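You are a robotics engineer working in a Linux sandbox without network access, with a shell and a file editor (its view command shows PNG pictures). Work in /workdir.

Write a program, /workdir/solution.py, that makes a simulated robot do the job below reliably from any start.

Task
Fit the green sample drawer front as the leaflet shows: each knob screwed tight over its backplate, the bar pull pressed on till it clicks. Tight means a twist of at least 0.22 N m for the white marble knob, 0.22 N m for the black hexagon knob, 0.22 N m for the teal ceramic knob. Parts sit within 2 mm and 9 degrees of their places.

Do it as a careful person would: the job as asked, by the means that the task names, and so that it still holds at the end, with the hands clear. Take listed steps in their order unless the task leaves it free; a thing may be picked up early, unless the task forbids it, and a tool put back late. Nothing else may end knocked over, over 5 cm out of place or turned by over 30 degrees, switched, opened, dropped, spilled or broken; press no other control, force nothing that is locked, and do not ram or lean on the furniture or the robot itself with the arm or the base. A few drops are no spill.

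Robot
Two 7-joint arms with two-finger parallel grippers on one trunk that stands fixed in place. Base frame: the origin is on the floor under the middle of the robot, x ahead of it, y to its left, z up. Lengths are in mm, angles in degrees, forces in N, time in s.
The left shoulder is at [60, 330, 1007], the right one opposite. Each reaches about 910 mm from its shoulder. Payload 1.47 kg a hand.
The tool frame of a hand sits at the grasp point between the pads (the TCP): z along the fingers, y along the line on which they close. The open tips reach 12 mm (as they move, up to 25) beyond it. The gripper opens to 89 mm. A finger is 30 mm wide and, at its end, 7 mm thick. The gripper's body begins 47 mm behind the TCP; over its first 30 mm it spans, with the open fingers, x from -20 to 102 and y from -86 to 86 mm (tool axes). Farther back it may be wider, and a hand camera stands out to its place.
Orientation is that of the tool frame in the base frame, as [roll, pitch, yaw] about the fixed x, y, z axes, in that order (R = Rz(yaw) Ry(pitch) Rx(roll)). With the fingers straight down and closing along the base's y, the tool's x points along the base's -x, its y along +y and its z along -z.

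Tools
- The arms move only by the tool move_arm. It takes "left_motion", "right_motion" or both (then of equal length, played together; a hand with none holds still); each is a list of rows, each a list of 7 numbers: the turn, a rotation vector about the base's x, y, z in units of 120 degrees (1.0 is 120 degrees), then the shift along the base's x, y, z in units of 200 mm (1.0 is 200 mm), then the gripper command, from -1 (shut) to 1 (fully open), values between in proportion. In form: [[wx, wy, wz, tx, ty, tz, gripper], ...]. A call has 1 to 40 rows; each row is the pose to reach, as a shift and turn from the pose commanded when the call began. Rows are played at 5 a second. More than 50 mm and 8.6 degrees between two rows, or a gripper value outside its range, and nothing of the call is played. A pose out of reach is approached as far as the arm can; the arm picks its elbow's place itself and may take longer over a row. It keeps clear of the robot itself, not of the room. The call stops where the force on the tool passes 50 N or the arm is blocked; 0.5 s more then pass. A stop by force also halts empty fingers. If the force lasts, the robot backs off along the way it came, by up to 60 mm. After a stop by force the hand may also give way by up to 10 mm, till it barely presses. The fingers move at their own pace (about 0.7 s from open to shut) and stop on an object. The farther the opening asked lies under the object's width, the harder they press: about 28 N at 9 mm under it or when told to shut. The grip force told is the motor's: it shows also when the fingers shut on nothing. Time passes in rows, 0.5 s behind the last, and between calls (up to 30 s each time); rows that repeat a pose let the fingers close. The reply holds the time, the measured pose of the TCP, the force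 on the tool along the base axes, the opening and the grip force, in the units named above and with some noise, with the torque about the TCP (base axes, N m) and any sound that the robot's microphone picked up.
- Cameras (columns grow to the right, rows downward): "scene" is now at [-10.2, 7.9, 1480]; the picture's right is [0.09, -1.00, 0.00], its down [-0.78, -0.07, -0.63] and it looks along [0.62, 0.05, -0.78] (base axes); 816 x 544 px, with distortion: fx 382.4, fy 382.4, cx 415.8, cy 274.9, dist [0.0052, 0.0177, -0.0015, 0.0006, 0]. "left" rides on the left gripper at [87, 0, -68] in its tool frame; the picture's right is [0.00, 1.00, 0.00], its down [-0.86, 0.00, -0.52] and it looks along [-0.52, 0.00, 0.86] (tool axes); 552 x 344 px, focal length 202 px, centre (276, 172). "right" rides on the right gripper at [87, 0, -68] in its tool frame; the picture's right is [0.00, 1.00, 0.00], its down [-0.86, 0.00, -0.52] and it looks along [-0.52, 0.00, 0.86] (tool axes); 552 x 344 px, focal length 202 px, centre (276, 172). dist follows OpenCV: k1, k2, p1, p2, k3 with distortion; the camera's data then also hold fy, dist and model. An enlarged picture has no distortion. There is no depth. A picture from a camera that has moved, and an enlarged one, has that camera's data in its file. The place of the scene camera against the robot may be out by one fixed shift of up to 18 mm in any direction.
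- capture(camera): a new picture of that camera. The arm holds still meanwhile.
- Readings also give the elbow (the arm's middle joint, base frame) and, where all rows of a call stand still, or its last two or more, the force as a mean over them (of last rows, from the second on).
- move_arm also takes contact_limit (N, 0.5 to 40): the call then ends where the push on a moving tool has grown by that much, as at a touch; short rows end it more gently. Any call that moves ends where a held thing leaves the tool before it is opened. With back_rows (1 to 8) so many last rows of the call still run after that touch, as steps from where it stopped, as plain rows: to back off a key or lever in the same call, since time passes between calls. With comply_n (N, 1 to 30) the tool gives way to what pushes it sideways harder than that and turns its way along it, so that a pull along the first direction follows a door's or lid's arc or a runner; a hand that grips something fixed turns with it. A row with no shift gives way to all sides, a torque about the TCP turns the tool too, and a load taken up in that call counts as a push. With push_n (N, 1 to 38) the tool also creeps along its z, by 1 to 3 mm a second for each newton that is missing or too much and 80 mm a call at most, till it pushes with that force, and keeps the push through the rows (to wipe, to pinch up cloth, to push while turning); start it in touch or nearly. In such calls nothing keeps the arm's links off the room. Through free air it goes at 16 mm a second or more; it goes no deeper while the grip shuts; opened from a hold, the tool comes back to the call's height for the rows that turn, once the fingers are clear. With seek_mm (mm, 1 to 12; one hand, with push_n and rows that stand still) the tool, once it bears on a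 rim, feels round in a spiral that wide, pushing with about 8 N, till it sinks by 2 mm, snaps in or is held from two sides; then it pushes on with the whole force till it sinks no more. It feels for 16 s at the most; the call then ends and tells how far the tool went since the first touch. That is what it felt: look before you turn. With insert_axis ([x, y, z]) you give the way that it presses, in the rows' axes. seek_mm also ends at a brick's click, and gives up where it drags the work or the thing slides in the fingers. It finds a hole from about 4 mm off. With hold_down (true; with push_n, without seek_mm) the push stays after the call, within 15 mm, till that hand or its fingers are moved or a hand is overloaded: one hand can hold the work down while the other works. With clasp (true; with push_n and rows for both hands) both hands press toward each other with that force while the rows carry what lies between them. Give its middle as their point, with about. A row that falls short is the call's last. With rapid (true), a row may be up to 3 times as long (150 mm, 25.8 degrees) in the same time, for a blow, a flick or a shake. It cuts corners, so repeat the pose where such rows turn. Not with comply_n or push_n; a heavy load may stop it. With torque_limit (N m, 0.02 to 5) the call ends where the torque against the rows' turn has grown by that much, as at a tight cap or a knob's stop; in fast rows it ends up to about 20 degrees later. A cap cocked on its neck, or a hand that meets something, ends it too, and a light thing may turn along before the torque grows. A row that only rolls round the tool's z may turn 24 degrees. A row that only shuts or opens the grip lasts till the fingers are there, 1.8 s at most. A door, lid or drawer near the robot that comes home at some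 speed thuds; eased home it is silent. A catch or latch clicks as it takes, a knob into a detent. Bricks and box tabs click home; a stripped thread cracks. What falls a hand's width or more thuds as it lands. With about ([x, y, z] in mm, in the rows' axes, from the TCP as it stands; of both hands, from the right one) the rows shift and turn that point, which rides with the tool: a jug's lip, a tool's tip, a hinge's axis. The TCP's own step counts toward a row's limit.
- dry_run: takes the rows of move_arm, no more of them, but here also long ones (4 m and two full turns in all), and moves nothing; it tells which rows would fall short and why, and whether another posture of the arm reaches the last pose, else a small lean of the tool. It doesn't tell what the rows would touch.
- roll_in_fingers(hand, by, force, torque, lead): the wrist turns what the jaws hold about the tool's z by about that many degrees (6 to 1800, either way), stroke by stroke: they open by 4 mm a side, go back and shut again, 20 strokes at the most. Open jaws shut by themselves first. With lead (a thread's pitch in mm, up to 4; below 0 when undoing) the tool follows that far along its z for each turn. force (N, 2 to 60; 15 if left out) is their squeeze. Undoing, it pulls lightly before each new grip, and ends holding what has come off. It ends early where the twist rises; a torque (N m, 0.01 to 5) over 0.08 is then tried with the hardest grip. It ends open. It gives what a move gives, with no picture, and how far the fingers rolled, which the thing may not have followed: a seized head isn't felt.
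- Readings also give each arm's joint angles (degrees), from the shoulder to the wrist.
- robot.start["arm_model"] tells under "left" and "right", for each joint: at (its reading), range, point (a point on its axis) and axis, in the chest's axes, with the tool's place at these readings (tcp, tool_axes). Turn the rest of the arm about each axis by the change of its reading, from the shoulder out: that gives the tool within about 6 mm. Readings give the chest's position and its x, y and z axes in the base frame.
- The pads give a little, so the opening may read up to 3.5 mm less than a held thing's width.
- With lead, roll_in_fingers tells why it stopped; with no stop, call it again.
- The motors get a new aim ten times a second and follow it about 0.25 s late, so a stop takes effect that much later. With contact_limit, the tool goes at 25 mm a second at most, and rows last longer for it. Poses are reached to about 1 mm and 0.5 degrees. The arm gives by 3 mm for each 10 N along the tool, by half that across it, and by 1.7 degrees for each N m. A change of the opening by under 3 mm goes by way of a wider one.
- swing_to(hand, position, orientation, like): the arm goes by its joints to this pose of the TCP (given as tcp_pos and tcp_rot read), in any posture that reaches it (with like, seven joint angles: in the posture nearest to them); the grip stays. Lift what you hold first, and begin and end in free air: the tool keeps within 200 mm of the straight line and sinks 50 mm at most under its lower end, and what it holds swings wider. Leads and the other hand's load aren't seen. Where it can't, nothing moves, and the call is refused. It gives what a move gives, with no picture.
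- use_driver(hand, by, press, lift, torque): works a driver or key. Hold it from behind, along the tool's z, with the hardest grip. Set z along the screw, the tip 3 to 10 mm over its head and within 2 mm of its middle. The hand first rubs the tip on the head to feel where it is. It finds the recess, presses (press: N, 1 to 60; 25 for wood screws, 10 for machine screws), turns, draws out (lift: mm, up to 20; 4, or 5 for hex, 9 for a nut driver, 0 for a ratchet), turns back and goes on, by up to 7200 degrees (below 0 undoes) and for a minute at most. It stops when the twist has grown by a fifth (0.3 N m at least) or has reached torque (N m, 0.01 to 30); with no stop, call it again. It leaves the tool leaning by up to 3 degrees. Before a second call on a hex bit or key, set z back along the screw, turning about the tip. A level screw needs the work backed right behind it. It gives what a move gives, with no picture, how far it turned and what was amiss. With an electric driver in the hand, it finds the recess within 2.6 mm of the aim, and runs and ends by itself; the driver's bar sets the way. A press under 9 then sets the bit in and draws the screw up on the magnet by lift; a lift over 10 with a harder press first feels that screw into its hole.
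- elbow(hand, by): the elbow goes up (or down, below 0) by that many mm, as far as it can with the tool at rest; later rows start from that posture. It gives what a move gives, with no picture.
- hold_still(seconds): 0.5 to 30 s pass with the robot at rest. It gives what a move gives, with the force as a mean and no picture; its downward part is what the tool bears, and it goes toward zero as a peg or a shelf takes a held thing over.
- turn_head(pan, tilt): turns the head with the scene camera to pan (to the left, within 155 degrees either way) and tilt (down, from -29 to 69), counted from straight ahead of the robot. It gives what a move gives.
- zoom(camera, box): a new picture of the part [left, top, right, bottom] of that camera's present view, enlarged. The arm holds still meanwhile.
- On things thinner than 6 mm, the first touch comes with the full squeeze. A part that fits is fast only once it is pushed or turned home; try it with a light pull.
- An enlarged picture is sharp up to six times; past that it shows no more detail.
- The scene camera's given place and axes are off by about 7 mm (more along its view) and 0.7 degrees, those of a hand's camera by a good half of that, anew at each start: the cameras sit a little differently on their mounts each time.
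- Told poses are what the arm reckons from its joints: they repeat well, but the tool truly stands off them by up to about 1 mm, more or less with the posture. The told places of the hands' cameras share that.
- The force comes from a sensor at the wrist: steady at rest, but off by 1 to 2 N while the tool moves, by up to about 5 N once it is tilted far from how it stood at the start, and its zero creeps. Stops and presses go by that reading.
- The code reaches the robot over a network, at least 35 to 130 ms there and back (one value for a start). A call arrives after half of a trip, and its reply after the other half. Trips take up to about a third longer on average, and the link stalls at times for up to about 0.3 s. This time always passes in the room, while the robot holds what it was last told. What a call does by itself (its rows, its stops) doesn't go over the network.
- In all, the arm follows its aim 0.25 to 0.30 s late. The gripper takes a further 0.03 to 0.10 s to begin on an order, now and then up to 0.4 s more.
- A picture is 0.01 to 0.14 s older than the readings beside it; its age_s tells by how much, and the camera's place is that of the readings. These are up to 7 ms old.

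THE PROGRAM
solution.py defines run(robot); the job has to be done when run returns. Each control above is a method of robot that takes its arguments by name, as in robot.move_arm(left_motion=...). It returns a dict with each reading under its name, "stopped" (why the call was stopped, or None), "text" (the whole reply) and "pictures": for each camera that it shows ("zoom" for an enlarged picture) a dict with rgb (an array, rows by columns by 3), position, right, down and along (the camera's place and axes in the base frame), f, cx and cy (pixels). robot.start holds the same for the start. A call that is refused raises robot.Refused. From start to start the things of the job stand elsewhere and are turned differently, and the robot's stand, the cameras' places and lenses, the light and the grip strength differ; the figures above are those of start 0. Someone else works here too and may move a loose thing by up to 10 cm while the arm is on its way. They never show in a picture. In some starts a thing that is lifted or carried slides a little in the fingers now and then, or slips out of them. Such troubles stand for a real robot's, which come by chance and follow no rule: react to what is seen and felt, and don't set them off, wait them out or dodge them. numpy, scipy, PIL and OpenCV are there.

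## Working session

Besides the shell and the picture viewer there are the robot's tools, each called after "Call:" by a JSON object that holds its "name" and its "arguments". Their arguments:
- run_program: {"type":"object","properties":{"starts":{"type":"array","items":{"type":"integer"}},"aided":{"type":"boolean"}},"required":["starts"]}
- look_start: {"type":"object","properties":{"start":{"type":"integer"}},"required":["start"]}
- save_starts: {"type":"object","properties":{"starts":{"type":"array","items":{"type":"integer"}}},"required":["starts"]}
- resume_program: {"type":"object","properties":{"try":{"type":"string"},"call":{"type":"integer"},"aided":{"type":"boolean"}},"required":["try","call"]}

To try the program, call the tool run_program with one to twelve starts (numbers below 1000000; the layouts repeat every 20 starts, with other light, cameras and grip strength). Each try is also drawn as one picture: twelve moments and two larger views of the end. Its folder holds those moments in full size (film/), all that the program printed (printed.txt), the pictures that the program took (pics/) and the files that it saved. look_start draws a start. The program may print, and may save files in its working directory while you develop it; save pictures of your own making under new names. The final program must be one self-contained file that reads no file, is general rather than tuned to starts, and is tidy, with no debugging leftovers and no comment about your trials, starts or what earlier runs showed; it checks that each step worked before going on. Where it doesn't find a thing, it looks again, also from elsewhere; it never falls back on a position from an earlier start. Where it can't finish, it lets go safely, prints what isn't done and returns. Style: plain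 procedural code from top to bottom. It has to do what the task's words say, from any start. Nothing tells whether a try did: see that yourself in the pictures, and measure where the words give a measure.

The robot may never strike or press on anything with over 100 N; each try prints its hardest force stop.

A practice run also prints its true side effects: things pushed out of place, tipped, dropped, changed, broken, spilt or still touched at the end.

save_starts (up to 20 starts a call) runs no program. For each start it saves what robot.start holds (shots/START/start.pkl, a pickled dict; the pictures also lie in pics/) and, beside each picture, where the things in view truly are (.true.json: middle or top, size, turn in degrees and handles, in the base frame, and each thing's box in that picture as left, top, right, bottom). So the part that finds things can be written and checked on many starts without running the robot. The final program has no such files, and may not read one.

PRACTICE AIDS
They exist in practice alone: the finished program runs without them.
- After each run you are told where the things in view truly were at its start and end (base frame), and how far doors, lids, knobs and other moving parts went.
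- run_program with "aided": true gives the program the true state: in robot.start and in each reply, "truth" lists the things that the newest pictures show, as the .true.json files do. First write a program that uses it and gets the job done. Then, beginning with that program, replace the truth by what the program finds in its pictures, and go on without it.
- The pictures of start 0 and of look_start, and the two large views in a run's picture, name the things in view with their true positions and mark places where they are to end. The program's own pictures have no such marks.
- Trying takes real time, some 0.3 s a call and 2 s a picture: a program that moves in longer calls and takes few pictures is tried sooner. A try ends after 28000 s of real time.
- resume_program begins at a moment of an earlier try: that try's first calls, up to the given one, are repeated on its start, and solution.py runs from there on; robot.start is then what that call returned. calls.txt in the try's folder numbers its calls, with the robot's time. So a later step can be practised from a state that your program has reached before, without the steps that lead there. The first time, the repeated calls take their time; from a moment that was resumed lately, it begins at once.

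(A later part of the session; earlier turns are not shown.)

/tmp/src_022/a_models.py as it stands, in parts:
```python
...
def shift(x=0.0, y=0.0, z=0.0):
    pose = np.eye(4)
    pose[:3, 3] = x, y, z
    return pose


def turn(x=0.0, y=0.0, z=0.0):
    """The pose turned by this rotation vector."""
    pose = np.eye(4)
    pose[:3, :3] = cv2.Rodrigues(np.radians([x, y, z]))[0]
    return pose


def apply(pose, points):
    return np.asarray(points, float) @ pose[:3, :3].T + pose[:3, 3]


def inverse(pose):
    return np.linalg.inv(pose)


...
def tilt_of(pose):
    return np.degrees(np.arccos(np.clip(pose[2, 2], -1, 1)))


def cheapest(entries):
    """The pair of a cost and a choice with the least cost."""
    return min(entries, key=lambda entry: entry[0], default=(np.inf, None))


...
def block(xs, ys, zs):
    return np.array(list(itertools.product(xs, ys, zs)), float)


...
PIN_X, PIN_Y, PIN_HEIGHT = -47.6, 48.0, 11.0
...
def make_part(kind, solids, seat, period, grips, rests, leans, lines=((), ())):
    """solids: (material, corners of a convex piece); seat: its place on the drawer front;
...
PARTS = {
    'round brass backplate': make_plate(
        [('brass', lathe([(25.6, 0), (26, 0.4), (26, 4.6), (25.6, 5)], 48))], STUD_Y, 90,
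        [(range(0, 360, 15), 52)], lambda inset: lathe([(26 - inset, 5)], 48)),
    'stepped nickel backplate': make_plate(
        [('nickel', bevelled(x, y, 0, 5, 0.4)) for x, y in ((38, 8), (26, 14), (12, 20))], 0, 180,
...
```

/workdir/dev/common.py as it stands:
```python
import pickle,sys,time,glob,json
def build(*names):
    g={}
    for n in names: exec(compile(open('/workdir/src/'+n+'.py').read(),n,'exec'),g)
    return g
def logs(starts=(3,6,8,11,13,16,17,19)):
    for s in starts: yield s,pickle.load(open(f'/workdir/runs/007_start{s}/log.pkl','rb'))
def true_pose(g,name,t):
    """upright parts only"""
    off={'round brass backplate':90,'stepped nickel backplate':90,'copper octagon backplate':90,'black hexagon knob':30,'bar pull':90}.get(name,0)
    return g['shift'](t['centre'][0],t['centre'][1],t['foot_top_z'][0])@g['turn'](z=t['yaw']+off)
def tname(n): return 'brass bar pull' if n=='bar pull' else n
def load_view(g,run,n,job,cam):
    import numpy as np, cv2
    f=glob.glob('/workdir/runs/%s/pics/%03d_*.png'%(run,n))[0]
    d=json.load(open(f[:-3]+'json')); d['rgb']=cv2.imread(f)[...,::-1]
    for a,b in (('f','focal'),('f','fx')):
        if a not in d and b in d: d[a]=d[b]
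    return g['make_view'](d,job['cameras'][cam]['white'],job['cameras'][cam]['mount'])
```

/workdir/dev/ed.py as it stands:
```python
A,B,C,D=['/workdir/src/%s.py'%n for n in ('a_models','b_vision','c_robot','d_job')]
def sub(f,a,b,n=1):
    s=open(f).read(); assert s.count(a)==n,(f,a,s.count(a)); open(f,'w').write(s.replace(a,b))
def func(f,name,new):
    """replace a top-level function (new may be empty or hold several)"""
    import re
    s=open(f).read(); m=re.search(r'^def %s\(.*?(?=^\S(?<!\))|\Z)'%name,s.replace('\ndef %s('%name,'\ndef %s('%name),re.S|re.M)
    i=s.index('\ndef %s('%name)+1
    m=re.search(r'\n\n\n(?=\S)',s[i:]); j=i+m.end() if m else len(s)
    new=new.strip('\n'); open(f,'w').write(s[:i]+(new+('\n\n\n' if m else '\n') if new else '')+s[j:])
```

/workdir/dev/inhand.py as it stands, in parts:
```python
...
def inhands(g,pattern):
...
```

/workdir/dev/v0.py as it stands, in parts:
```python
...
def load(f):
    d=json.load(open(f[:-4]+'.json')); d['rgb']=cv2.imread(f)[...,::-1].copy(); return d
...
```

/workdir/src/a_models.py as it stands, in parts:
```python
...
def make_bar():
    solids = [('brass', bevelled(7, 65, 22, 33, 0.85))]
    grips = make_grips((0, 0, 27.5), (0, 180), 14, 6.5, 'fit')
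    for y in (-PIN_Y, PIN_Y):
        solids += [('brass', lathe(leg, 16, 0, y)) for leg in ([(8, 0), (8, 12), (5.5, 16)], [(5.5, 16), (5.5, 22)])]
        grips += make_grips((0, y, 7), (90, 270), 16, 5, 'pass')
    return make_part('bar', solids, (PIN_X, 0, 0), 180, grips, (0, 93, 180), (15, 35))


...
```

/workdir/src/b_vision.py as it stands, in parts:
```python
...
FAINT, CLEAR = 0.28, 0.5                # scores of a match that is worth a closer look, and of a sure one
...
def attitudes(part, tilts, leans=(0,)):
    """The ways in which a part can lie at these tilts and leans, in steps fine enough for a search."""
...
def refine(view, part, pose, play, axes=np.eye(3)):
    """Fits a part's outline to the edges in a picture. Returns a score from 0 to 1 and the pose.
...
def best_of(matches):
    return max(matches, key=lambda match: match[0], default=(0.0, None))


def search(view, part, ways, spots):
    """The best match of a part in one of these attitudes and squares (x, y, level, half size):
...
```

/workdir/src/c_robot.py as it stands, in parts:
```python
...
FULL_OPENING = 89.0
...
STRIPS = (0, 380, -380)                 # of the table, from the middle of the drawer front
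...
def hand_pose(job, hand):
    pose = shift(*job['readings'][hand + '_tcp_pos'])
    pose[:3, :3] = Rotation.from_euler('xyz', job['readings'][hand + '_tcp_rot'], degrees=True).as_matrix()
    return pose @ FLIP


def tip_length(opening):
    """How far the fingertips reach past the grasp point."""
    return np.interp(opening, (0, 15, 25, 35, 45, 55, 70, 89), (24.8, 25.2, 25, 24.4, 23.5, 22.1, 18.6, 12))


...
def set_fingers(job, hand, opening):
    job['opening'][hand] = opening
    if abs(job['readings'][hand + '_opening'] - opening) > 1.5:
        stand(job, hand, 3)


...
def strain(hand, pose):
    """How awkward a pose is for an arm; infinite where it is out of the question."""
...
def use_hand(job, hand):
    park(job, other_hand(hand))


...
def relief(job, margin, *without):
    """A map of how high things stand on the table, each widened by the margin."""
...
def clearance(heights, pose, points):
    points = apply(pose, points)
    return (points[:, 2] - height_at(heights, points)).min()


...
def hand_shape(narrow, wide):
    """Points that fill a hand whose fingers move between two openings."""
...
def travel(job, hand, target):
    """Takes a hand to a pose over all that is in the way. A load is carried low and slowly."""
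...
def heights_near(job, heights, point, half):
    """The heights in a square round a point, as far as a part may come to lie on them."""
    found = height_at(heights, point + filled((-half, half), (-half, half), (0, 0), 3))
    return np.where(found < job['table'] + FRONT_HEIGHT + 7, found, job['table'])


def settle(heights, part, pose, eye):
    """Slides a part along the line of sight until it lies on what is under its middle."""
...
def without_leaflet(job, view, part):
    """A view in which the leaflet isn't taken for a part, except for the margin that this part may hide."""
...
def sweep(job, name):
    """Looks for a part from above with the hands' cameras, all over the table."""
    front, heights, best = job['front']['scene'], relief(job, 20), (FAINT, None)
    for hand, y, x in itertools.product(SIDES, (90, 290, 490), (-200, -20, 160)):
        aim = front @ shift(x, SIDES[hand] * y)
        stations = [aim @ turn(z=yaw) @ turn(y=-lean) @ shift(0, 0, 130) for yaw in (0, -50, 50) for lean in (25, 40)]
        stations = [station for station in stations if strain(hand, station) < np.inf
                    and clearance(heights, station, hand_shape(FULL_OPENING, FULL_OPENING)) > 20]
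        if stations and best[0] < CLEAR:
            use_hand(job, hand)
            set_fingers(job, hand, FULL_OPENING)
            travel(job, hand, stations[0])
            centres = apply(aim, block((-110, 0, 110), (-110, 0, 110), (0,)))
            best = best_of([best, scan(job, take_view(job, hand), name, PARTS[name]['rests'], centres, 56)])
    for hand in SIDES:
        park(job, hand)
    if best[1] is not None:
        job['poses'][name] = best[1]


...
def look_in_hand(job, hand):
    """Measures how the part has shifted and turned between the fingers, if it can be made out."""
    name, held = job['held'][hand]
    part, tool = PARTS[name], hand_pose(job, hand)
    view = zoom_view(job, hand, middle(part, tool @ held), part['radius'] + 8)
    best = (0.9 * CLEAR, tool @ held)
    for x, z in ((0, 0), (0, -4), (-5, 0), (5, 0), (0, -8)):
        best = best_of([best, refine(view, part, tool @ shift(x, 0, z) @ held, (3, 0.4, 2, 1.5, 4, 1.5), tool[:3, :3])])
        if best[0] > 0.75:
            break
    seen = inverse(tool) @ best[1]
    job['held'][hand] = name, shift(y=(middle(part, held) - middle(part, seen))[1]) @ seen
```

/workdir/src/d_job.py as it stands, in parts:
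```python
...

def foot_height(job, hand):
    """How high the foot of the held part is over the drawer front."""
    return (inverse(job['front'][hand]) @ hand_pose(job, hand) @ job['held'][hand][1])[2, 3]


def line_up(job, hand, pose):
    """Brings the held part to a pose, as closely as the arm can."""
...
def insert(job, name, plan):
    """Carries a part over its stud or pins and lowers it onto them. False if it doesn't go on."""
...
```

View /tmp/t21.png

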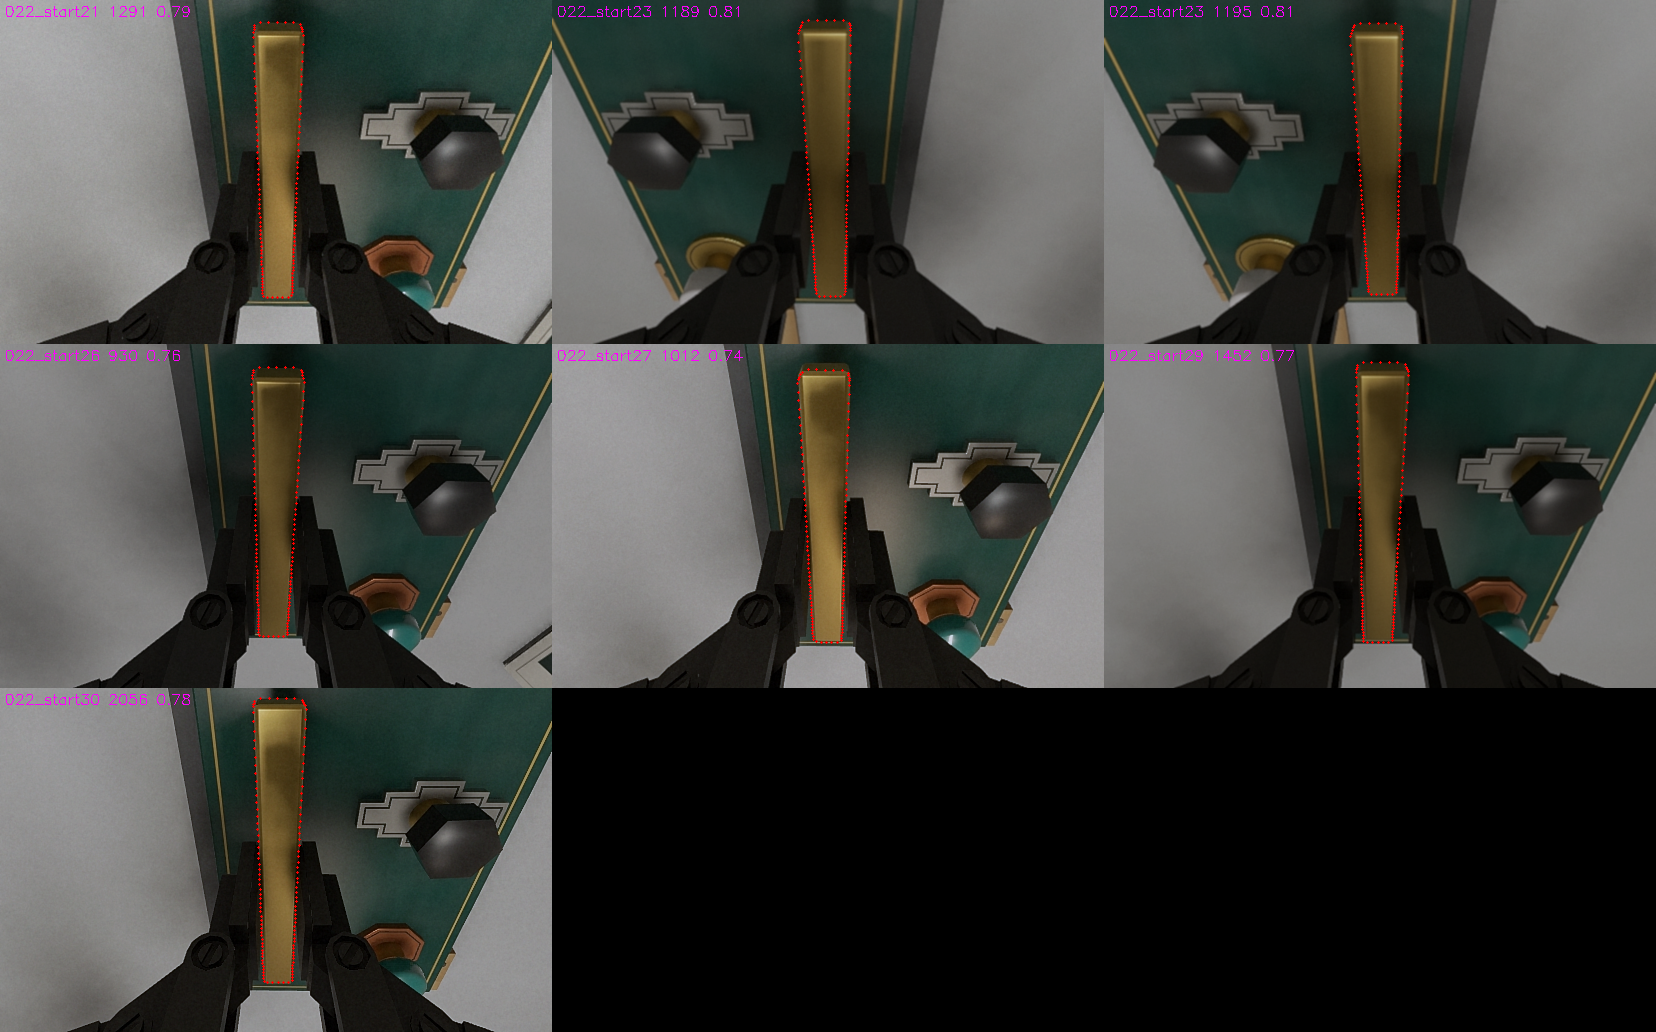

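```bash
cd /workdir && cat > dev/t21.py <<'EOF'
import sys; sys.path.insert(0,'/workdir/dev')
from inhand import *
g=build('a_models','b_vision','c_robot','d_job'); globals().update(g)
np.set_printoptions(precision=1,suppress=True,linewidth=200)
R=[r for r in inhands(g,sys.argv[1]) if r[2]=='bar pull']
part=PARTS['bar pull']
def lih(v,P,held,starts,pen,stop):
    best=(0.45,P@held)
    for x,z in starts:
        s,p=refine(v,part,P@shift(x,0,z)@held,(3,.4,2,1.5,4,1.5),P[:3,:3])
        best=best_of([best,(s*(pen if x or z else 1),p)])
        if best[0]>stop: break
    return best[0],inverse(P)@best[1]
S=((0,0),(0,-4),(-5,0),(5,0),(0,-8))
for label,lines in (('none',()),('ends',[block((-6,6),(y,),(32.8,)) for y in (-64.5,64.5)]),('ends2',[block((-6,6),(y,),(32.8,)) for y in (-64.5,64.5)]*2)):
  part['lines']=(lines,())
  for pen,stop in ((1,.75),(.97,.85)):
    print(label,pen,stop)
    for run,t,name,hand,job,v,P,(H,err),k,l in R:
        held=shift(0,0,-45.7)@turn(z=90); out=[]
        for dx,dz in ((0,0),(0,3),(0,6),(3,0),(-3,0),(5,2),(-5,2)):
            s,p=lih(v,P,shift(dx,0,dz)@held,S,pen,stop); out.append('%.2f %4.1f %4.1f'%(s,p[0,3],p[2,3]+45.7))
        print('  ',run[4:],' | '.join(out))
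EOF
python3 dev/t21.py '022_*'
```

```text
none 1 0.75
   start21 0.79 -1.3 -0.4 | 0.75 -1.9  0.6 | 0.77 -1.7  0.2 | 0.79 -1.2 -0.3 | 0.76 -3.1 -0.6 | 0.77 -1.7  0.2 | 0.77 -4.5 -1.1
   start23 0.81  0.7  0.4 | 0.79 -0.0  1.9 | 0.76 -2.6  1.6 | 0.81  0.8  0.4 | 0.76 -2.9  1.2 | 0.79 -0.1  1.8 | 0.79 -0.1  1.8
   start23 0.81  0.9  1.0 | 0.80 -0.1  2.6 | 0.78 -2.0  2.5 | 0.82  0.9  1.0 | 0.78 -2.9  2.1 | 0.80 -0.1  2.6 | 0.77 -3.9  1.9
   start26 0.76  0.2  0.0 | 0.76  0.3  0.2 | 0.76 -1.8  0.0 | 0.76  0.3  0.1 | 0.75 -2.1 -0.4 | 0.77  0.3  0.2 | 0.75 -3.8 -0.7
   start27 0.77 -2.5 -5.1 | 0.75  1.2  0.0 | 0.73 -0.6 -0.4 | 0.75  1.2 -0.1 | 0.79 -5.7 -5.4 | 0.70 -0.9  0.5 | 0.78 -5.9 -5.7
   start29 0.77  1.0  1.8 | 0.76  0.9  1.8 | 0.77  1.2  2.2 | 0.77  1.0  1.9 | 0.75 -2.0  1.0 | 0.75 -0.7  1.8 | 0.75 -2.1  1.3
   start30 0.78  0.3 -1.2 | 0.78  0.3 -1.2 | 0.77  0.2 -1.3 | 0.78  0.3 -1.2 | 0.77 -2.3 -1.8 | 0.78  0.3 -1.1 | 0.77 -2.2 -1.7
none 0.97 0.85
   start21 0.79 -1.3 -0.4 | 0.77 -1.3 -0.4 | 0.76 -1.3 -0.5 | 0.79 -1.2 -0.3 | 0.77 -1.2 -0.3 | 0.74 -1.7  0.2 | 0.75 -4.5 -1.1
   start23 0.81  0.7  0.4 | 0.79 -0.0  1.9 | 0.78  0.7  0.3 | 0.81  0.8  0.4 | 0.78  0.8  0.4 | 0.76 -0.1  1.8 | 0.76 -0.1  1.8
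   start23 0.81  0.9  1.0 | 0.80 -0.1  2.6 | 0.78  0.9  1.0 | 0.82  0.9  1.0 | 0.79  0.9  1.0 | 0.77 -0.1  2.6 | 0.77 -0.1  2.6
   start26 0.76  0.2  0.0 | 0.76  0.3  0.2 | 0.76 -1.8  0.0 | 0.76  0.3  0.1 | 0.75 -2.1 -0.4 | 0.77  0.3  0.2 | 0.75 -3.8 -0.7
   start27 0.74 -2.5 -5.1 | 0.73  1.2  0.0 | 0.71 -0.6 -0.4 | 0.75  1.2 -0.1 | 0.76 -5.7 -5.4 | 0.68 -0.9  0.5 | 0.76 -5.9 -5.7
   start29 0.77  1.0  1.8 | 0.74 -0.6  1.8 | 0.75  1.2  2.2 | 0.77  1.0  1.9 | 0.75 -2.0  1.4 | 0.72 -0.7  1.8 | 0.75 -2.7  1.3
   start30 0.78  0.3 -1.2 | 0.76  0.4 -1.1 | 0.75  0.2 -1.3 | 0.78  0.3 -1.2 | 0.75  0.3 -1.2 | 0.78  0.3 -1.1 | 0.74 -2.2 -1.7
ends 1 0.75
   start21 0.79 -1.3 -0.8 | 0.79 -1.4 -0.8 | 0.78 -1.8 -0.1 | 0.79 -1.4 -0.1 | 0.77 -2.0 -0.3 | 0.78 -1.8 -0.1 | 0.78 -1.8 -0.1
   start23 0.82  0.7  0.4 | 0.80 -0.1  2.0 | 0.76 -0.7  2.1 | 0.75 -0.9  1.9 | 0.75 -1.0  1.8 | 0.80 -0.2  1.9 | 0.80 -0.2  1.9
   start23 0.83  0.9  1.0 | 0.81 -0.1  2.8 | 0.76 -0.7  2.9 | 0.76  3.5  1.7 | 0.76 -1.0  2.5 | 0.76  3.6  1.8 | 0.81 -0.1  2.8
   start26 0.78  0.1  0.3 | 0.78  0.2  0.4 | 0.78  0.2  0.3 | 0.74 -0.5  0.2 | 0.74 -0.7 -0.1 | 0.78  0.2  0.3 | 0.78  0.2  0.3
   start27 0.75  1.0  0.1 | 0.75  0.9  0.1 | 0.75  0.9  0.0 | 0.75  1.0 -0.5 | 0.78 -5.8 -5.6 | 0.71  3.5  0.5 | 0.78 -6.0 -5.9
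   start29 0.76  0.8  2.1 | 0.76  0.7  2.1 | 0.76  0.8  2.2 | 0.72 -2.0  1.4 | 0.77  0.8  1.4 | 0.76  0.8  2.2 | 0.76  0.8  2.2
   start30 0.77 -0.1 -1.2 | 0.77 -0.2 -1.2 | 0.77 -0.2 -1.2 | 0.69  2.0 -0.6 | 0.78  0.3 -1.5 | 0.69  2.1 -0.5 | 0.74 -5.2 -6.1
ends 0.97 0.85
   start21 0.79 -1.3 -0.8 | 0.77 -1.4 -0.8 | 0.76 -1.5 -0.9 | 0.77 -1.4 -0.1 | 0.77 -2.0 -0.3 | 0.76 -1.8 -0.1 | 0.76 -1.8 -0.1
   start23 0.82  0.7  0.4 | 0.80 -0.1  2.0 | 0.80  0.7  0.4 | 0.74  3.3  1.1 | 0.75 -1.0  1.8 | 0.78 -0.2  1.9 | 0.78 -0.2  1.9
   start23 0.83  0.9  1.0 | 0.81 -0.1  2.8 | 0.79 -0.1  2.8 | 0.76  3.5  1.7 | 0.78  0.7  0.7 | 0.79 -0.1  2.8 | 0.79 -0.1  2.8
   start26 0.78  0.1  0.3 | 0.78  0.2  0.4 | 0.76  0.2  0.3 | 0.72 -0.5  0.2 | 0.74 -0.5  0.2 | 0.76  0.2  0.3 | 0.76  0.2  0.3
   start27 0.75  1.0  0.1 | 0.72  0.9  0.1 | 0.72  0.9  0.0 | 0.75  1.0 -0.5 | 0.75 -5.8 -5.6 | 0.71  3.5  0.5 | 0.75 -6.0 -5.9
   start29 0.76  0.8  2.1 | 0.74  0.3  2.1 | 0.74  0.4  2.2 | 0.70 -2.0  1.4 | 0.75  0.8  1.4 | 0.74  0.8  2.2 | 0.74  0.8  2.2
   start30 0.77 -0.1 -1.2 | 0.74 -0.2 -1.2 | 0.74 -0.2 -1.2 | 0.69  2.0 -0.7 | 0.77 -4.5 -6.8 | 0.69  2.1 -0.5 | 0.72 -5.2 -6.1
ends2 1 0.75
   start21 0.81 -1.2 -0.7 | 0.77 -2.2  0.8 | 0.80 -1.8 -0.2 | 0.76  1.0  0.1 | 0.78 -2.0 -0.2 | 0.76  1.2  0.4 | 0.80 -1.8 -0.2
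   start23 0.83  0.7  0.4 | 0.78 -0.9  2.0 | 0.78 -0.7  2.1 | 0.76  3.3  1.1 | 0.77 -1.0  1.8 | 0.77  3.4  1.2 | 0.82 -0.2  2.0
   start23 0.84  0.9  1.0 | 0.83 -0.1  2.8 | 0.78 -0.8  2.8 | 0.78  3.5  1.7 | 0.78 -1.1  2.5 | 0.77  3.6  1.9 | 0.83 -0.1  2.8
   start26 0.80  0.1  0.3 | 0.80  0.2  0.4 | 0.76 -0.2  0.5 | 0.77 -0.5  0.2 | 0.77 -0.5  0.2 | 0.80  0.2  0.3 | 0.80  0.2  0.3
   start27 0.77  1.0  0.2 | 0.77  0.9  0.1 | 0.76  0.9  0.5 | 0.77  1.3 -0.4 | 0.78 -5.8 -5.7 | 0.74  3.4  0.5 | 0.77 -6.1 -6.0
   start29 0.78  0.8  2.1 | 0.78  0.9  2.2 | 0.76  0.4  2.3 | 0.73  3.2  2.4 | 0.75 -0.2  1.6 | 0.78  0.8  2.2 | 0.78  0.8  2.2
   start30 0.79 -0.2 -1.2 | 0.79 -0.2 -1.2 | 0.79 -0.2 -1.2 | 0.72  2.0 -0.7 | 0.81  0.4 -1.5 | 0.72  2.1 -0.5 | 0.72 -1.1  0.4
ends2 0.97 0.85
   start21 0.81 -1.2 -0.7 | 0.78 -1.3 -0.8 | 0.78 -1.4 -0.9 | 0.79 -1.4 -0.1 | 0.78 -2.0 -0.2 | 0.78 -1.8 -0.2 | 0.78 -1.8 -0.2
   start23 0.83  0.7  0.4 | 0.81  0.6  0.3 | 0.81  0.7  0.3 | 0.76  3.3  1.1 | 0.77 -1.0  1.8 | 0.79 -0.2  2.0 | 0.79 -0.2  2.0
   start23 0.84  0.9  1.0 | 0.83 -0.1  2.8 | 0.80 -0.1  2.8 | 0.78  3.5  1.7 | 0.78 -1.1  2.5 | 0.80 -0.1  2.8 | 0.80 -0.1  2.8
   start26 0.80  0.1  0.3 | 0.80  0.2  0.4 | 0.78  0.2  0.3 | 0.75 -0.5  0.2 | 0.77 -0.5  0.2 | 0.78  0.2  0.3 | 0.78  0.2  0.3
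   start27 0.77  1.0  0.2 | 0.75  0.9  0.1 | 0.75  0.9  0.0 | 0.77  1.3 -0.4 | 0.75  1.0  0.2 | 0.74  3.4  0.5 | 0.75 -6.1 -6.0
   start29 0.78  0.8  2.1 | 0.78  0.9  2.2 | 0.76  0.4  2.3 | 0.73  3.2  2.4 | 0.77  0.9  1.4 | 0.76  0.8  2.2 | 0.76  0.8  2.2
   start30 0.79 -0.2 -1.2 | 0.77 -0.3 -1.3 | 0.76 -0.2 -1.2 | 0.72  2.0 -0.7 | 0.79 -4.5 -6.8 | 0.72  2.1 -0.5 | 0.70 -1.1  0.4
```

```bash
cd /workdir && python3 - <<'EOF'
import re,glob,collections,numpy as np
np.set_printoptions(precision=2,suppress=True,linewidth=200)
D=collections.defaultdict(list)
for d in sorted(glob.glob('runs/022_*')):
    for l in open(d+'/printed.txt'):
        if ' look_at ' in l: name=l.split('look_at ')[1][:6]
        if ' look_in_hand ' in l:
            s=float(l.split('None ')[1].split()[0]); v=[np.array(a.split(),float) for a in re.findall(r'\[([-\d. ]+)\]',l[12:])]
            D[name].append((s,*v[0],*v[1],int(d[-2:]),int(l[1:5])))
for n,r in D.items():
    r=np.array(r); print(n,len(r),'scores',np.sort(r[:,0])); print('   err rms',np.sqrt((r[:,4:7]**2).mean(0)),'max',abs(r[:,4:7]).max(0))
    for q in r:
        if abs(q[4:7]).max()>2.2: print('      ',q)
EOF
```

```text
round  27 scores [0.95 0.95 0.96 0.96 0.96 0.96 0.96 0.96 0.96 0.97 0.97 0.97 0.97 0.97 0.97 0.97 0.97 0.97 0.97 0.97 0.97 0.97 0.97 0.97 0.98 0.98 0.98]
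   err rms [0.54 1.06 0.86] max [1.3 2.1 1.5]
steppe 35 scores [0.91 0.91 0.93 0.94 0.94 0.94 0.94 0.94 0.95 0.95 0.95 0.95 0.95 0.95 0.95 0.95 0.95 0.95 0.95 0.95 0.95 0.95 0.95 0.95 0.95 0.95 0.95 0.95 0.95 0.95 0.96 0.96 0.96 0.96 0.96]
   err rms [0.73 1.02 0.68] max [1.6 2.4 1.3]
       [  0.94   1.5    0.   -18.1   -0.4   -2.4   -0.5   23.   304.  ]
copper 21 scores [0.97 0.97 0.97 0.97 0.97 0.98 0.98 0.98 0.98 0.98 0.98 0.98 0.98 0.98 0.98 0.98 0.98 0.98 0.98 0.98 0.99]
   err rms [0.77 0.82 0.99] max [1.3 1.7 1.6]
white  27 scores [0.66 0.69 0.71 0.72 0.74 0.75 0.76 0.76 0.77 0.78 0.79 0.8  0.8  0.83 0.86 0.86 0.86 0.87 0.87 0.88 0.89 0.92 0.96 0.96 0.97 0.97 0.97]
   err rms [0.58 0.67 0.57] max [1.3 1.5 1.1]
black  30 scores [0.61 0.72 0.73 0.74 0.74 0.74 0.74 0.75 0.76 0.76 0.76 0.77 0.77 0.78 0.79 0.79 0.8  0.81 0.84 0.85 0.85 0.86 0.86 0.87 0.87 0.87 0.87 0.88 0.89 0.91]
   err rms [0.7  0.62 0.65] max [1.7 1.3 2.6]
       [  0.61  -1.7    0.2  -40.4   -1.7    0.    -2.6   29.   979.  ]
teal c 17 scores [0.63 0.7  0.74 0.76 0.77 0.78 0.79 0.8  0.82 0.85 0.85 0.87 0.88 0.88 0.92 0.95 0.95]
   err rms [0.6  0.81 0.51] max [1.6 1.7 1.1]
bar pu 14 scores [0.74 0.76 0.77 0.77 0.78 0.78 0.79 0.8  0.8  0.8  0.81 0.82 0.83 0.86]
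   err rms [0.46 1.75 2.33] max [1.1 4.5 6.4]
       [   0.8    0.7    0.1  -45.3   -0.4   -2.6   -0.2   23.  1189. ]
       [   0.74   -1.8    -0.1   -52.4    -0.5    -0.9    -6.4    27.   1012.  ]
       [   0.8   -5.6   -0.2  -51.2   -0.5   -4.5   -5.7   27.  1020. ]
```

```bash
cd /workdir && python3 - <<'EOF'
import sys; sys.path.insert(0,'dev')
from ed import *
sub(A,"""    return make_part('bar', solids, (PIN_X, 0, 0), 180, grips, (0, 93, 180), (15, 35))""",
"""    ends = [block((-6, 6), (y,), (32.8,)) for y in (-64.5, 64.5)]
    return make_part('bar', solids, (PIN_X, 0, 0), 180, grips, (0, 93, 180), (15, 35), (ends, ()))""")
sub(C,"""        best = best_of([best, refine(view, part, tool @ shift(x, 0, z) @ held, (3, 0.4, 2, 1.5, 4, 1.5), tool[:3, :3])])
""","""        score, pose = refine(view, part, tool @ shift(x, 0, z) @ held, (3, 0.4, 2, 1.5, 4, 1.5), tool[:3, :3])
        best = best_of([best, (score - 0.04 * bool(x or z), pose)])
""")
func(D,'foot_height','''
def foot_height(job, hand):
    """How high the foot of the held part is over the drawer front, or the fingertips if they are lower."""
    tool = inverse(job['front'][hand]) @ hand_pose(job, hand)
    return min((tool @ job['held'][hand][1])[2, 3], tool[2, 3] - tip_length(job['readings'][hand + '_opening']))
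''')
sub(C,"""        stations = [aim @ turn(z=yaw) @ turn(y=-lean) @ shift(0, 0, 130) for yaw in (0, -50, 50) for lean in (25, 40)]
        stations = [station for station in stations if strain(hand, station) < np.inf
                    and clearance(heights, station, hand_shape(FULL_OPENING, FULL_OPENING)) > 20]
        if stations and best[0] < CLEAR:
            use_hand(job, hand)
            set_fingers(job, hand, FULL_OPENING)
            travel(job, hand, stations[0])
""","""        stations = [aim @ turn(z=yaw) @ turn(y=-lean) @ shift(z=130) for yaw in (0, -50, 50) for lean in (0, 20, 40)]
        cost, station = cheapest((strain(hand, station), station) for station in stations
                                 if clearance(heights, station, hand_shape(FULL_OPENING, FULL_OPENING)) > 20)
        if cost < np.inf and best[0] < CLEAR:
            use_hand(job, hand)
            set_fingers(job, hand, FULL_OPENING)
            travel(job, hand, station)
""")
EOF
grep -n "sweep\|survey" runs/022_start21/printed.txt runs/022_start31/printed.txt runs/022_start30/printed.txt | cut -c1-260 | head -60
```

```text
runs/022_start21/printed.txt:3:[  92 11.6] survey 0.84 lf [ 817. -101.] 1 rack True rou [661 252 755] t0 | ste [655 402 755] t1 | cop [662 323 755] t0 | whi [ 633 -369  740] t0 | bla [ 570 -463  740] t0 | tea [ 663 -298  740] t0 | bar [ 497 -273  740] t1
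runs/022_start21/printed.txt:25:[ 167 13.3] survey 0.87 lf [ 817. -101.] 1 rack True ste [815 -23 759] t0 | cop [663 325 755] t0 | whi [ 633 -369  740] t0 | bla [ 570 -463  740] t0 | tea [ 664 -299  740] t0 | bar [ 497 -273  740] t1
runs/022_start21/printed.txt:27:[ 204 13.0] survey 0.86 lf [ 817. -101.] 1 rack True ste [815 -23 759] t0 | cop [663 325 755] t0 | whi [ 633 -369  740] t0 | bla [ 570 -463  740] t0 | tea [ 664 -299  740] t0 | bar [ 497 -273  740] t1
runs/022_start21/printed.txt:29:[ 245 14.7] survey 0.86 lf [ 817. -101.] 0 rack True ste [ 813 -170  750] t0 | cop [663 325 755] t0 | whi [ 633 -369  740] t0 | bla [ 570 -463  740] t0 | tea [ 664 -299  740] t0 | bar [ 497 -273  740] t1
runs/022_start21/printed.txt:31:[ 286 15.1] survey 0.87 lf [ 817. -101.] 0 rack True ste [ 812 -205  751] t0 | cop [663 325 755] t0 | whi [ 633 -369  740] t0 | bla [ 570 -463  740] t0 | tea [ 664 -299  740] t0 | bar [ 497 -273  740] t1
runs/022_start21/printed.txt:33:[ 328 13.6] survey 0.87 lf [ 817. -101.] 1 rack True ste [ 813 -172  750] t0 | cop [663 325 755] t0 | whi [ 633 -369  740] t0 | bla [ 570 -463  740] t0 | tea [ 664 -299  740] t0 | bar [ 497 -273  740] t1
runs/022_start21/printed.txt:35:[ 368 13.5] survey 0.86 lf [ 817. -101.] 0 rack True cop [663 325 755] t0 | whi [ 633 -369  740] t0 | bla [ 570 -463  740] t0 | tea [ 663 -299  740] t0 | bar [ 497 -273  740] t1
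runs/022_start21/printed.txt:38:[ 424 17.7] sweep stepped nickel backplate [651.7 364.  744.5]
runs/022_start21/printed.txt:48:[ 464  4.6] survey 0.87 lf [ 817. -101.] 0 rack True ste [629 283 744] t0 | cop [663 324 755] t0 | whi [ 633 -369  740] t0 | bla [ 570 -463  740] t0 | tea [ 664 -299  740] t0 | bar [ 497 -273  740] t1
runs/022_start21/printed.txt:86:[ 626  3.8] survey 0.87 lf [ 817. -101.] 1 rack True whi [ 628 -230  756] t86 | bla [ 570 -463  740] t0 | tea [ 664 -299  740] t0 | bar [ 497 -273  740] t1
runs/022_start31/printed.txt:3:[  94 11.5] survey 0.88 lf [898.  81.] 8 rack True rou [708 253 755] t0 | ste [711 402 755] t0 | cop [709 324 755] t0 | whi [ 808 -353  740] t0 | bla [ 628 -294  740] t0 | tea [ 775 -246  740] t0 | bar [ 508 -279  740] t1
runs/022_start31/printed.txt:26:[ 183 13.5] survey 0.88 lf [898.  81.] 8 rack True ste [884 166 761] t179 | whi [ 809 -353  740] t0 | bla [ 629 -294  740] t0 | tea [ 775 -246  740] t0 | bar [ 508 -279  740] t1
runs/022_start31/printed.txt:28:[ 225 15.2] survey 0.88 lf [898.  81.] 8 rack True ste [886 153 755] t0 | whi [ 808 -353  740] t0 | bla [ 629 -294  740] t0 | tea [ 775 -246  740] t0 | bar [ 508 -279  740] t1
runs/022_start31/printed.txt:30:[ 267 15.8] survey 0.88 lf [898.  81.] 8 rack True whi [ 808 -353  740] t0 | bla [ 629 -294  740] t0 | tea [ 775 -246  740] t0 | bar [ 508 -279  740] t1
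runs/022_start31/printed.txt:31:[ 327 19.2] sweep stepped nickel backplate [711.3 349.5 744.8]
runs/022_start31/printed.txt:41:[ 367 13.7] survey 0.88 lf [898.  81.] 8 rack True ste [884 169 761] t180 | cop [709 327 755] t0 | whi [ 809 -353  740] t0 | bla [ 629 -294  740] t0 | tea [ 775 -246  740] t0 | bar [ 508 -279  740] t1
runs/022_start31/printed.txt:43:[ 410 14.7] survey 0.88 lf [898.  81.] 8 rack True ste [886 156 754] t0 | cop [709 327 755] t0 | whi [ 809 -353  740] t0 | bla [ 629 -294  740] t0 | tea [ 775 -246  740] t0 | bar [ 508 -279  740] t1
runs/022_start31/printed.txt:45:[ 449 14.6] survey 0.88 lf [898.  81.] 8 rack True cop [709 327 755] t0 | whi [ 809 -353  740] t0 | bla [ 629 -294  740] t0 | tea [ 775 -246  740] t0 | bar [ 508 -279  740] t0
runs/022_start31/printed.txt:47:[ 535 26.6] sweep stepped nickel backplate [768.1   2.3 741.6]
runs/022_start31/printed.txt:64:[ 622  4.7] survey 0.88 lf [898.  81.] 8 rack True ste [621 120 764] t0 | cop [709 327 755] t0 | whi [ 809 -353  740] t0 | bla [ 629 -294  740] t0 | tea [ 775 -246  739] t0 | bar [ 508 -279  740] t1
runs/022_start31/printed.txt:73:[ 655  8.1] survey 0.88 lf [898.  81.] 8 rack True ste [632 100 764] t1 | cop [709 327 755] t0 | whi [ 809 -353  740] t0 | bla [ 629 -294  740] t0 | tea [ 775 -246  739] t0 | bar [ 508 -279  740] t0
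runs/022_start30/printed.txt:3:[  94 12.3] survey 0.9 lf [874.  69.] 18 rack True rou [660 352 755] t0 | ste [653 502 755] t1 | cop [660 424 755] t0 | whi [ 782 -187  740] t0 | bla [ 579 -256  740] t0 | tea [ 652 -206  740] t0 | bar [ 467 -237  740] t0
runs/022_start30/printed.txt:12:[ 131  4.2] survey 0.9 lf [874.  68.] 18 rack True rou [659 352 755] t0 | ste [653 503 755] t1 | cop [660 424 755] t0 | whi [ 782 -187  740] t0 | bla [ 579 -256  740] t0 | tea [ 652 -206  740] t0 | bar [ 467 -237  740] t0
runs/022_start30/printed.txt:21:[ 161  4.2] survey 0.9 lf [874.  68.] 18 rack True rou [650 247 764] t0 | ste [653 503 755] t1 | cop [660 424 755] t0 | whi [ 782 -187  740] t0 | bla [ 579 -256  740] t0 | tea [ 652 -206  740] t0 | bar [ 467 -237  740] t0
runs/022_start30/printed.txt:30:[ 194  3.9] survey 0.91 lf [874.  68.] 18 rack True rou [641 211 774] t0 | ste [653 503 755] t1 | cop [661 424 755] t0 | whi [ 782 -187  740] t0 | bla [ 579 -256  740] t0 | tea [ 652 -206  740] t0 | bar [ 467 -237  740] t0
runs/022_start30/printed.txt:49:[ 248 14.6] survey 0.9 lf [874.  68.] 18 rack True ste [658 305 740] t0 | cop [661 424 755] t0 | whi [ 782 -187  740] t0 | bla [ 579 -256  740] t0 | tea [ 652 -206  740] t0 | bar [ 467 -237  740] t0
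runs/022_start30/printed.txt:54:[ 300 15.5] survey 0.91 lf [874.  69.] 18 rack True ste [658 306 740] t0 | cop [660 424 755] t0 | whi [ 782 -187  740] t0 | bla [ 579 -256  740] t0 | tea [ 652 -206  740] t0 | bar [ 467 -237  740] t0
runs/022_start30/printed.txt:59:[ 354 13.2] survey 0.9 lf [874.  68.] 18 rack True ste [659 302 740] t0 | cop [661 424 755] t0 | whi [ 783 -187  740] t0 | bla [ 580 -256  740] t0 | tea [ 652 -206  740] t0 | bar [ 467 -237  740] t0
runs/022_start30/printed.txt:61:[ 394 13.8] survey 0.91 lf [874.  68.] 18 rack True ste [659 302 740] t0 | cop [661 424 755] t0 | whi [ 782 -187  740] t0 | bla [ 579 -256  740] t0 | tea [ 652 -206  740] t0 | bar [ 467 -237  740] t0
runs/022_start30/printed.txt:63:[ 434 14.3] survey 0.9 lf [874.  69.] 18 rack True ste [848 141 758] t0 | cop [661 424 755] t0 | whi [ 782 -187  740] t0 | bla [ 579 -256  740] t0 | tea [ 652 -206  740] t0 | bar [ 467 -237  740] t0
runs/022_start30/printed.txt:65:[ 474 13.9] survey 0.9 lf [874.  69.] 18 rack True ste [848 141 758] t0 | cop [660 424 755] t0 | whi [ 782 -187  740] t0 | bla [ 579 -256  740] t0 | tea [ 652 -206  740] t0 | bar [ 467 -237  740] t0
runs/022_start30/printed.txt:67:[ 515 13.2] survey 0.91 lf [874.  68.] 18 rack True cop [661 424 755] t0 | whi [ 782 -187  740] t0 | bla [ 579 -256  740] t0 | tea [ 652 -206  740] t0 | bar [ 467 -237  740] t0
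runs/022_start30/printed.txt:68:[ 631 39.3] sweep stepped nickel backplate [707.6  69.9 741.9]
runs/022_start30/printed.txt:71:[ 660 14.1] survey 0.91 lf [874.  69.] 18 rack True cop [661 424 755] t0 | whi [ 782 -187  740] t0 | bla [ 579 -256  740] t0 | tea [ 652 -206  740] t0 | bar [ 467 -237  740] t0
runs/022_start30/printed.txt:73:[ 779 43.3] sweep stepped nickel backplate [707.4  71.5 742. ]
runs/022_start30/printed.txt:76:[ 803 14.5] survey 0.91 lf [874.  69.] 18 rack True cop [661 424 755] t0 | whi [ 782 -187  740] t0 | bla [ 579 -256  740] t0 | tea [ 652 -206  740] t0 | bar [ 467 -237  740] t0
runs/022_start30/printed.txt:77:[ 917 41.0] sweep stepped nickel backplate [0. 0. 0.]
runs/022_start30/printed.txt:79:[ 927 14.5] survey 0.91 lf [874.  68.] 18 rack True ste [658 302 740] t0 | cop [661 424 755] t0 | whi [ 782 -187  740] t0 | bla [ 579 -256  740] t0 | tea [ 652 -206  740] t0 | bar [ 467 -237  740] t0
runs/022_start30/printed.txt:85:[ 986 15.6] survey 0.91 lf [874.  69.] 18 rack True ste [663 304 740] t0 | cop [661 424 755] t0 | whi [ 782 -187  740] t0 | bla [ 579 -256  740] t0 | tea [ 652 -206  740] t0 | bar [ 467 -237  740] t0
runs/022_start30/printed.txt:90:[1041 14.3] survey 0.91 lf [874.  69.] 18 rack True ste [663 305 740] t0 | cop [660 424 755] t0 | whi [ 782 -187  740] t0 | bla [ 579 -256  740] t0 | tea [ 652 -206  740] t0 | bar [ 467 -237  740] t0
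runs/022_start30/printed.txt:95:[1097 14.9] survey 0.9 lf [874.  69.] 18 rack True ste [661 307 740] t0 | cop [660 424 755] t0 | whi [ 782 -187  740] t0 | bla [ 579 -256  740] t0 | tea [ 652 -206  740] t0 | bar [ 467 -237  740] t0
runs/022_start30/printed.txt:100:[1150 13.8] survey 0.91 lf [874.  69.] 18 rack True ste [662 304 740] t0 | cop [661 424 755] t0 | whi [ 782 -187  740] t0 | bla [ 579 -256  740] t0 | tea [ 652 -206  740] t0 | bar [ 467 -237  740] t0
runs/022_start30/printed.txt:106:[1214 14.1] survey 0.91 lf [874.  68.] 18 rack True ste [660 307 740] t0 | cop [660 424 755] t0 | whi [ 782 -187  740] t0 | bla [ 579 -256  740] t0 | tea [ 652 -206  740] t0 | bar [ 467 -237  740] t0
runs/022_start30/printed.txt:111:[1273  4.5] survey 0.91 lf [874.  68.] 18 rack True ste [693 325 745] t0 | cop [660 424 755] t0 | whi [ 782 -187  740] t0 | bla [ 579 -256  740] t0 | tea [ 652 -206  740] t0 | bar [ 467 -237  740] t0
runs/022_start30/printed.txt:130:[1336  4.2] survey 0.9 lf [874.  69.] 18 rack True cop [665 386 745] t1 | whi [ 782 -187  740] t0 | bla [ 579 -256  740] t0 | tea [ 652 -206  740] t0 | bar [ 467 -237  740] t0
```

```bash
cd /workdir && cat > dev/t22.py <<'EOF'
"""re-runs the head's scan for one part on the recorded surveys of a try"""
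import sys; sys.path.insert(0,'/workdir/dev')
from common import *
import re
g=build('a_models','b_vision','c_robot','d_job'); globals().update(g)
np.set_printoptions(precision=1,suppress=True,linewidth=200)
def surveys(run):
    d='/workdir/runs/'+run
    ns=sorted(int(j.split('/')[-1].split('_')[0]) for j in glob.glob(d+'/pics/*_zoom.json') if json.load(open(j))['position'][2]>1400)
    groups=[]
    for n in ns:
        if groups and n-groups[-1][-1]<=1: groups[-1].append(n)
        else: groups.append([n])
    groups=[q for q in groups if len(q)>=3][1:]
    ts=[(float(l[1:5]),l) for l in open(d+'/printed.txt') if ' survey ' in l]
    fs=sorted(glob.glob(d+'/job_*.pkl'))
    for (t,l),q in zip(ts,groups):
        f=[f for f in fs if float(f[-11:-4])<=t] or fs[:1]
        job=pickle.load(open(f[-1],'rb'))
        yield t,job,[load_view(g,run,n,job,'scene') for n in q],q,l
if __name__=='__main__':
  name=next(n for n in PARTS if n.startswith(sys.argv[2])); part=PARTS[name]
  for t,job,views,q,l in surveys(sys.argv[1]):
    if not any(abs(t-float(a))<2 for a in sys.argv[3:]): continue
    job['misleading'][name]=[]; job['poses'].pop(name,None)
    front=job['front']['scene']; far=[apply(front, block((-100,90,280), (y - 95, y + 95), (0,))) for y in STRIPS]
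    for tilts,leans in (((0,),(0,)),((180,),(0,)),((0,),(20,)),((180,),(20,)),((0,),(42,))):
        t0=time.process_time(); heights=relief(job,4,*PARTS); out=[]
        for v,strip in zip(views,far):
            spots=[(*c[:2],heights_near(job,heights,c,95).mean(),95) for c in strip]
            s,p=search(without_leaflet(job,v,part),part,attitudes(part,tilts,leans),spots)
            out.append('%.2f %s'%(s,None if p is None else '%s t%.0f'%(settle(heights,part,p,v['pose'][:3,3])[:3,3],tilt_of(p))))
        print(t,q[:3],tilts,leans,'%.0fs'%(time.process_time()-t0),' | '.join(out),flush=True)
EOF
(python3 dev/t22.py 022_start21 ste 167 464; python3 dev/t22.py 022_start30 ste 248 434) > /tmp/a.txt 2>&1 & python3 dev/t22.py 022_start31 ste 183 367 > /tmp/b.txt 2>&1; wait; cat /tmp/a.txt /tmp/b.txt
```

```text
167.0 [136, 137, 138] (0,) (0,) 3s 0.19 [ 512.6 -107.4  741.6] t0 | 0.15 [634.  200.6 740.2] t0 | 0.21 [ 593.3 -478.5  739.8] t0
167.0 [136, 137, 138] (180,) (0,) 3s 0.18 [ 511.8 -105.4  745.6] t180 | 0.20 [639.3 204.3 745.2] t180 | 0.16 [ 467.7 -272.4  745.1] t180
167.0 [136, 137, 138] (0,) (20,) 10s 0.64 [798.7  59.6 752.5] t37 | 0.71 [651.6 365.1 752.8] t23 | 0.59 [ 800.8 -248.8  753.1] t36
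167.0 [136, 137, 138] (180,) (20,) 9s 0.41 [802.2  -4.6 756.3] t142 | 0.58 [652.3 367.8 756.7] t159 | 0.37 [ 803.5 -252.2  756.3] t146
167.0 [136, 137, 138] (0,) (42,) 6s 0.18 [777.8 -26.3 763.9] t44 | 0.18 [633.7 200.5 749.7] t30 | 0.27 [ 468.9 -268.5  754.2] t43
464.0 [259, 260, 261] (0,) (0,) 3s 0.14 [800.5  63.8 739.5] t0 | 0.60 [628.6 282.  745.1] t0 | 0.22 [ 572.5 -466.1  739.8] t0
464.0 [259, 260, 261] (180,) (0,) 3s 0.18 [ 512.1 -105.6  745.6] t180 | 0.55 [628.7 281.3 750.2] t180 | 0.20 [ 586.6 -478.   744.8] t180
464.0 [259, 260, 261] (0,) (20,) 9s 0.66 [799.5 -99.7 753.8] t37 | 0.64 [626.  279.8 748.2] t8 | 0.60 [ 800.9 -255.4  753.2] t36
464.0 [259, 260, 261] (180,) (20,) 9s 0.39 [800.7  71.7 756.2] t145 | 0.48 [625.8 280.8 751.9] t177 | 0.37 [ 802.5 -263.4  757.3] t146
464.0 [259, 260, 261] (0,) (42,) 6s 0.20 [781.8  40.4 762.1] t37 | 0.24 [575.1 309.4 768.5] t49 | 0.23 [ 475.9 -275.4  754.3] t46
248.0 [200, 201, 202] (0,) (0,) 3s 0.14 [830.1 147.4 740.4] t0 | 0.45 [658.1 305.4 740.3] t0 | 0.17 [ 604.6 -267.7  740.2] t0
248.0 [200, 201, 202] (180,) (0,) 3s 0.14 [891.8 -41.6 744.5] t180 | 0.36 [658.3 307.1 745.3] t180 | 0.15 [909.9 -99.  745.3] t180
248.0 [200, 201, 202] (0,) (20,) 9s 0.64 [802.  222.3 753.4] t36 | 0.50 [652.5 302.  746.6] t15 | 0.64 [911.1 -96.  751.5] t36
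248.0 [200, 201, 202] (180,) (20,) 10s 0.41 [811.3 193.9 759.4] t145 | 0.50 [652.2 302.7 751.8] t159 | 0.39 [905.1 -95.4 761.6] t146
248.0 [200, 201, 202] (0,) (42,) 6s 0.37 [796.3 201.1 760.8] t36 | 0.69 [581.6 383.1 769.3] t51 | 0.25 [887.7 -91.9 764.9] t40
434.0 [272, 273, 274] (0,) (0,) 3s 0.14 [826.6 157.3 740.3] t0 | 0.42 [657.9 302.  740.3] t0 | 0.18 [ 593.1 -263.6  740.1] t0
434.0 [272, 273, 274] (180,) (0,) 3s 0.14 [813.3 189.7 745.2] t180 | 0.32 [657.5 304.8 745.3] t180 | 0.15 [910.  -98.9 745.3] t180
434.0 [272, 273, 274] (0,) (20,) 9s 0.64 [801.1 212.8 756.9] t36 | 0.51 [657.4 300.  748.1] t22 | 0.63 [911.2 -96.6 751.4] t36
434.0 [272, 273, 274] (180,) (20,) 10s 0.42 [813.7 177.2 761.9] t145 | 0.37 [655.1 304.8 752.9] t157 | 0.38 [904.9 -95.2 761.5] t146
434.0 [272, 273, 274] (0,) (42,) 7s 0.33 [842.8  55.6 762.4] t37 | 0.41 [657.6 299.  759.1] t44 | 0.24 [888.2 -92.3 764.6] t40
183.0 [138, 139, 140] (0,) (0,) 3s 0.16 [903.5 -67.9 739.6] t0 | 0.15 [861.7 228.  739.5] t0 | 0.23 [ 643.  -301.   739.9] t0
183.0 [138, 139, 140] (180,) (0,) 3s 0.16 [865.6 180.3 745.1] t180 | 0.22 [686.5 205.1 745. ] t180 | 0.13 [ 628.  -292.1  744.9] t180
183.0 [138, 139, 140] (0,) (20,) 9s 0.64 [865.4 182.  752.1] t34 | 0.64 [855.3 213.8 756.6] t34 | 0.19 [ 641.8 -301.3  752.5] t19
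183.0 [138, 139, 140] (180,) (20,) 9s 0.39 [864.1 179.2 759. ] t147 | 0.59 [710.7 354.4 756.3] t159 | 0.27 [ 629.9 -298.1  758. ] t156
183.0 [138, 139, 140] (0,) (42,) 6s 0.32 [875.6   3.6 758.7] t30 | 0.18 [683.1 201.3 752.6] t39 | 0.29 [ 625.9 -317.   760.1] t86
367.0 [224, 225, 226] (0,) (0,) 3s 0.16 [903.3 -65.8 739.7] t0 | 0.15 [859.7 243.5 739.5] t0 | 0.22 [ 643.  -300.9  739.9] t0
367.0 [224, 225, 226] (180,) (0,) 3s 0.15 [896.4 -36.8 744.6] t180 | 0.19 [688.  203.8 745. ] t180 | 0.12 [ 659.7 -312.3  744.9] t180
367.0 [224, 225, 226] (0,) (20,) 10s 0.65 [863.1 180.9 754. ] t34 | 0.63 [854.7 215.9 756.7] t34 | 0.17 [ 642.1 -301.7  751.5] t19
367.0 [224, 225, 226] (180,) (20,) 9s 0.47 [865.5 183.  758.3] t145 | 0.43 [852.8 219.7 763.6] t146 | 0.25 [ 631.2 -296.5  754.9] t164
367.0 [224, 225, 226] (0,) (42,) 6s 0.23 [886.  -97.7 762. ] t36 | 0.16 [672.3 199.3 760.9] t35 | 0.15 [ 625.5 -320.4  759.7] t74
```

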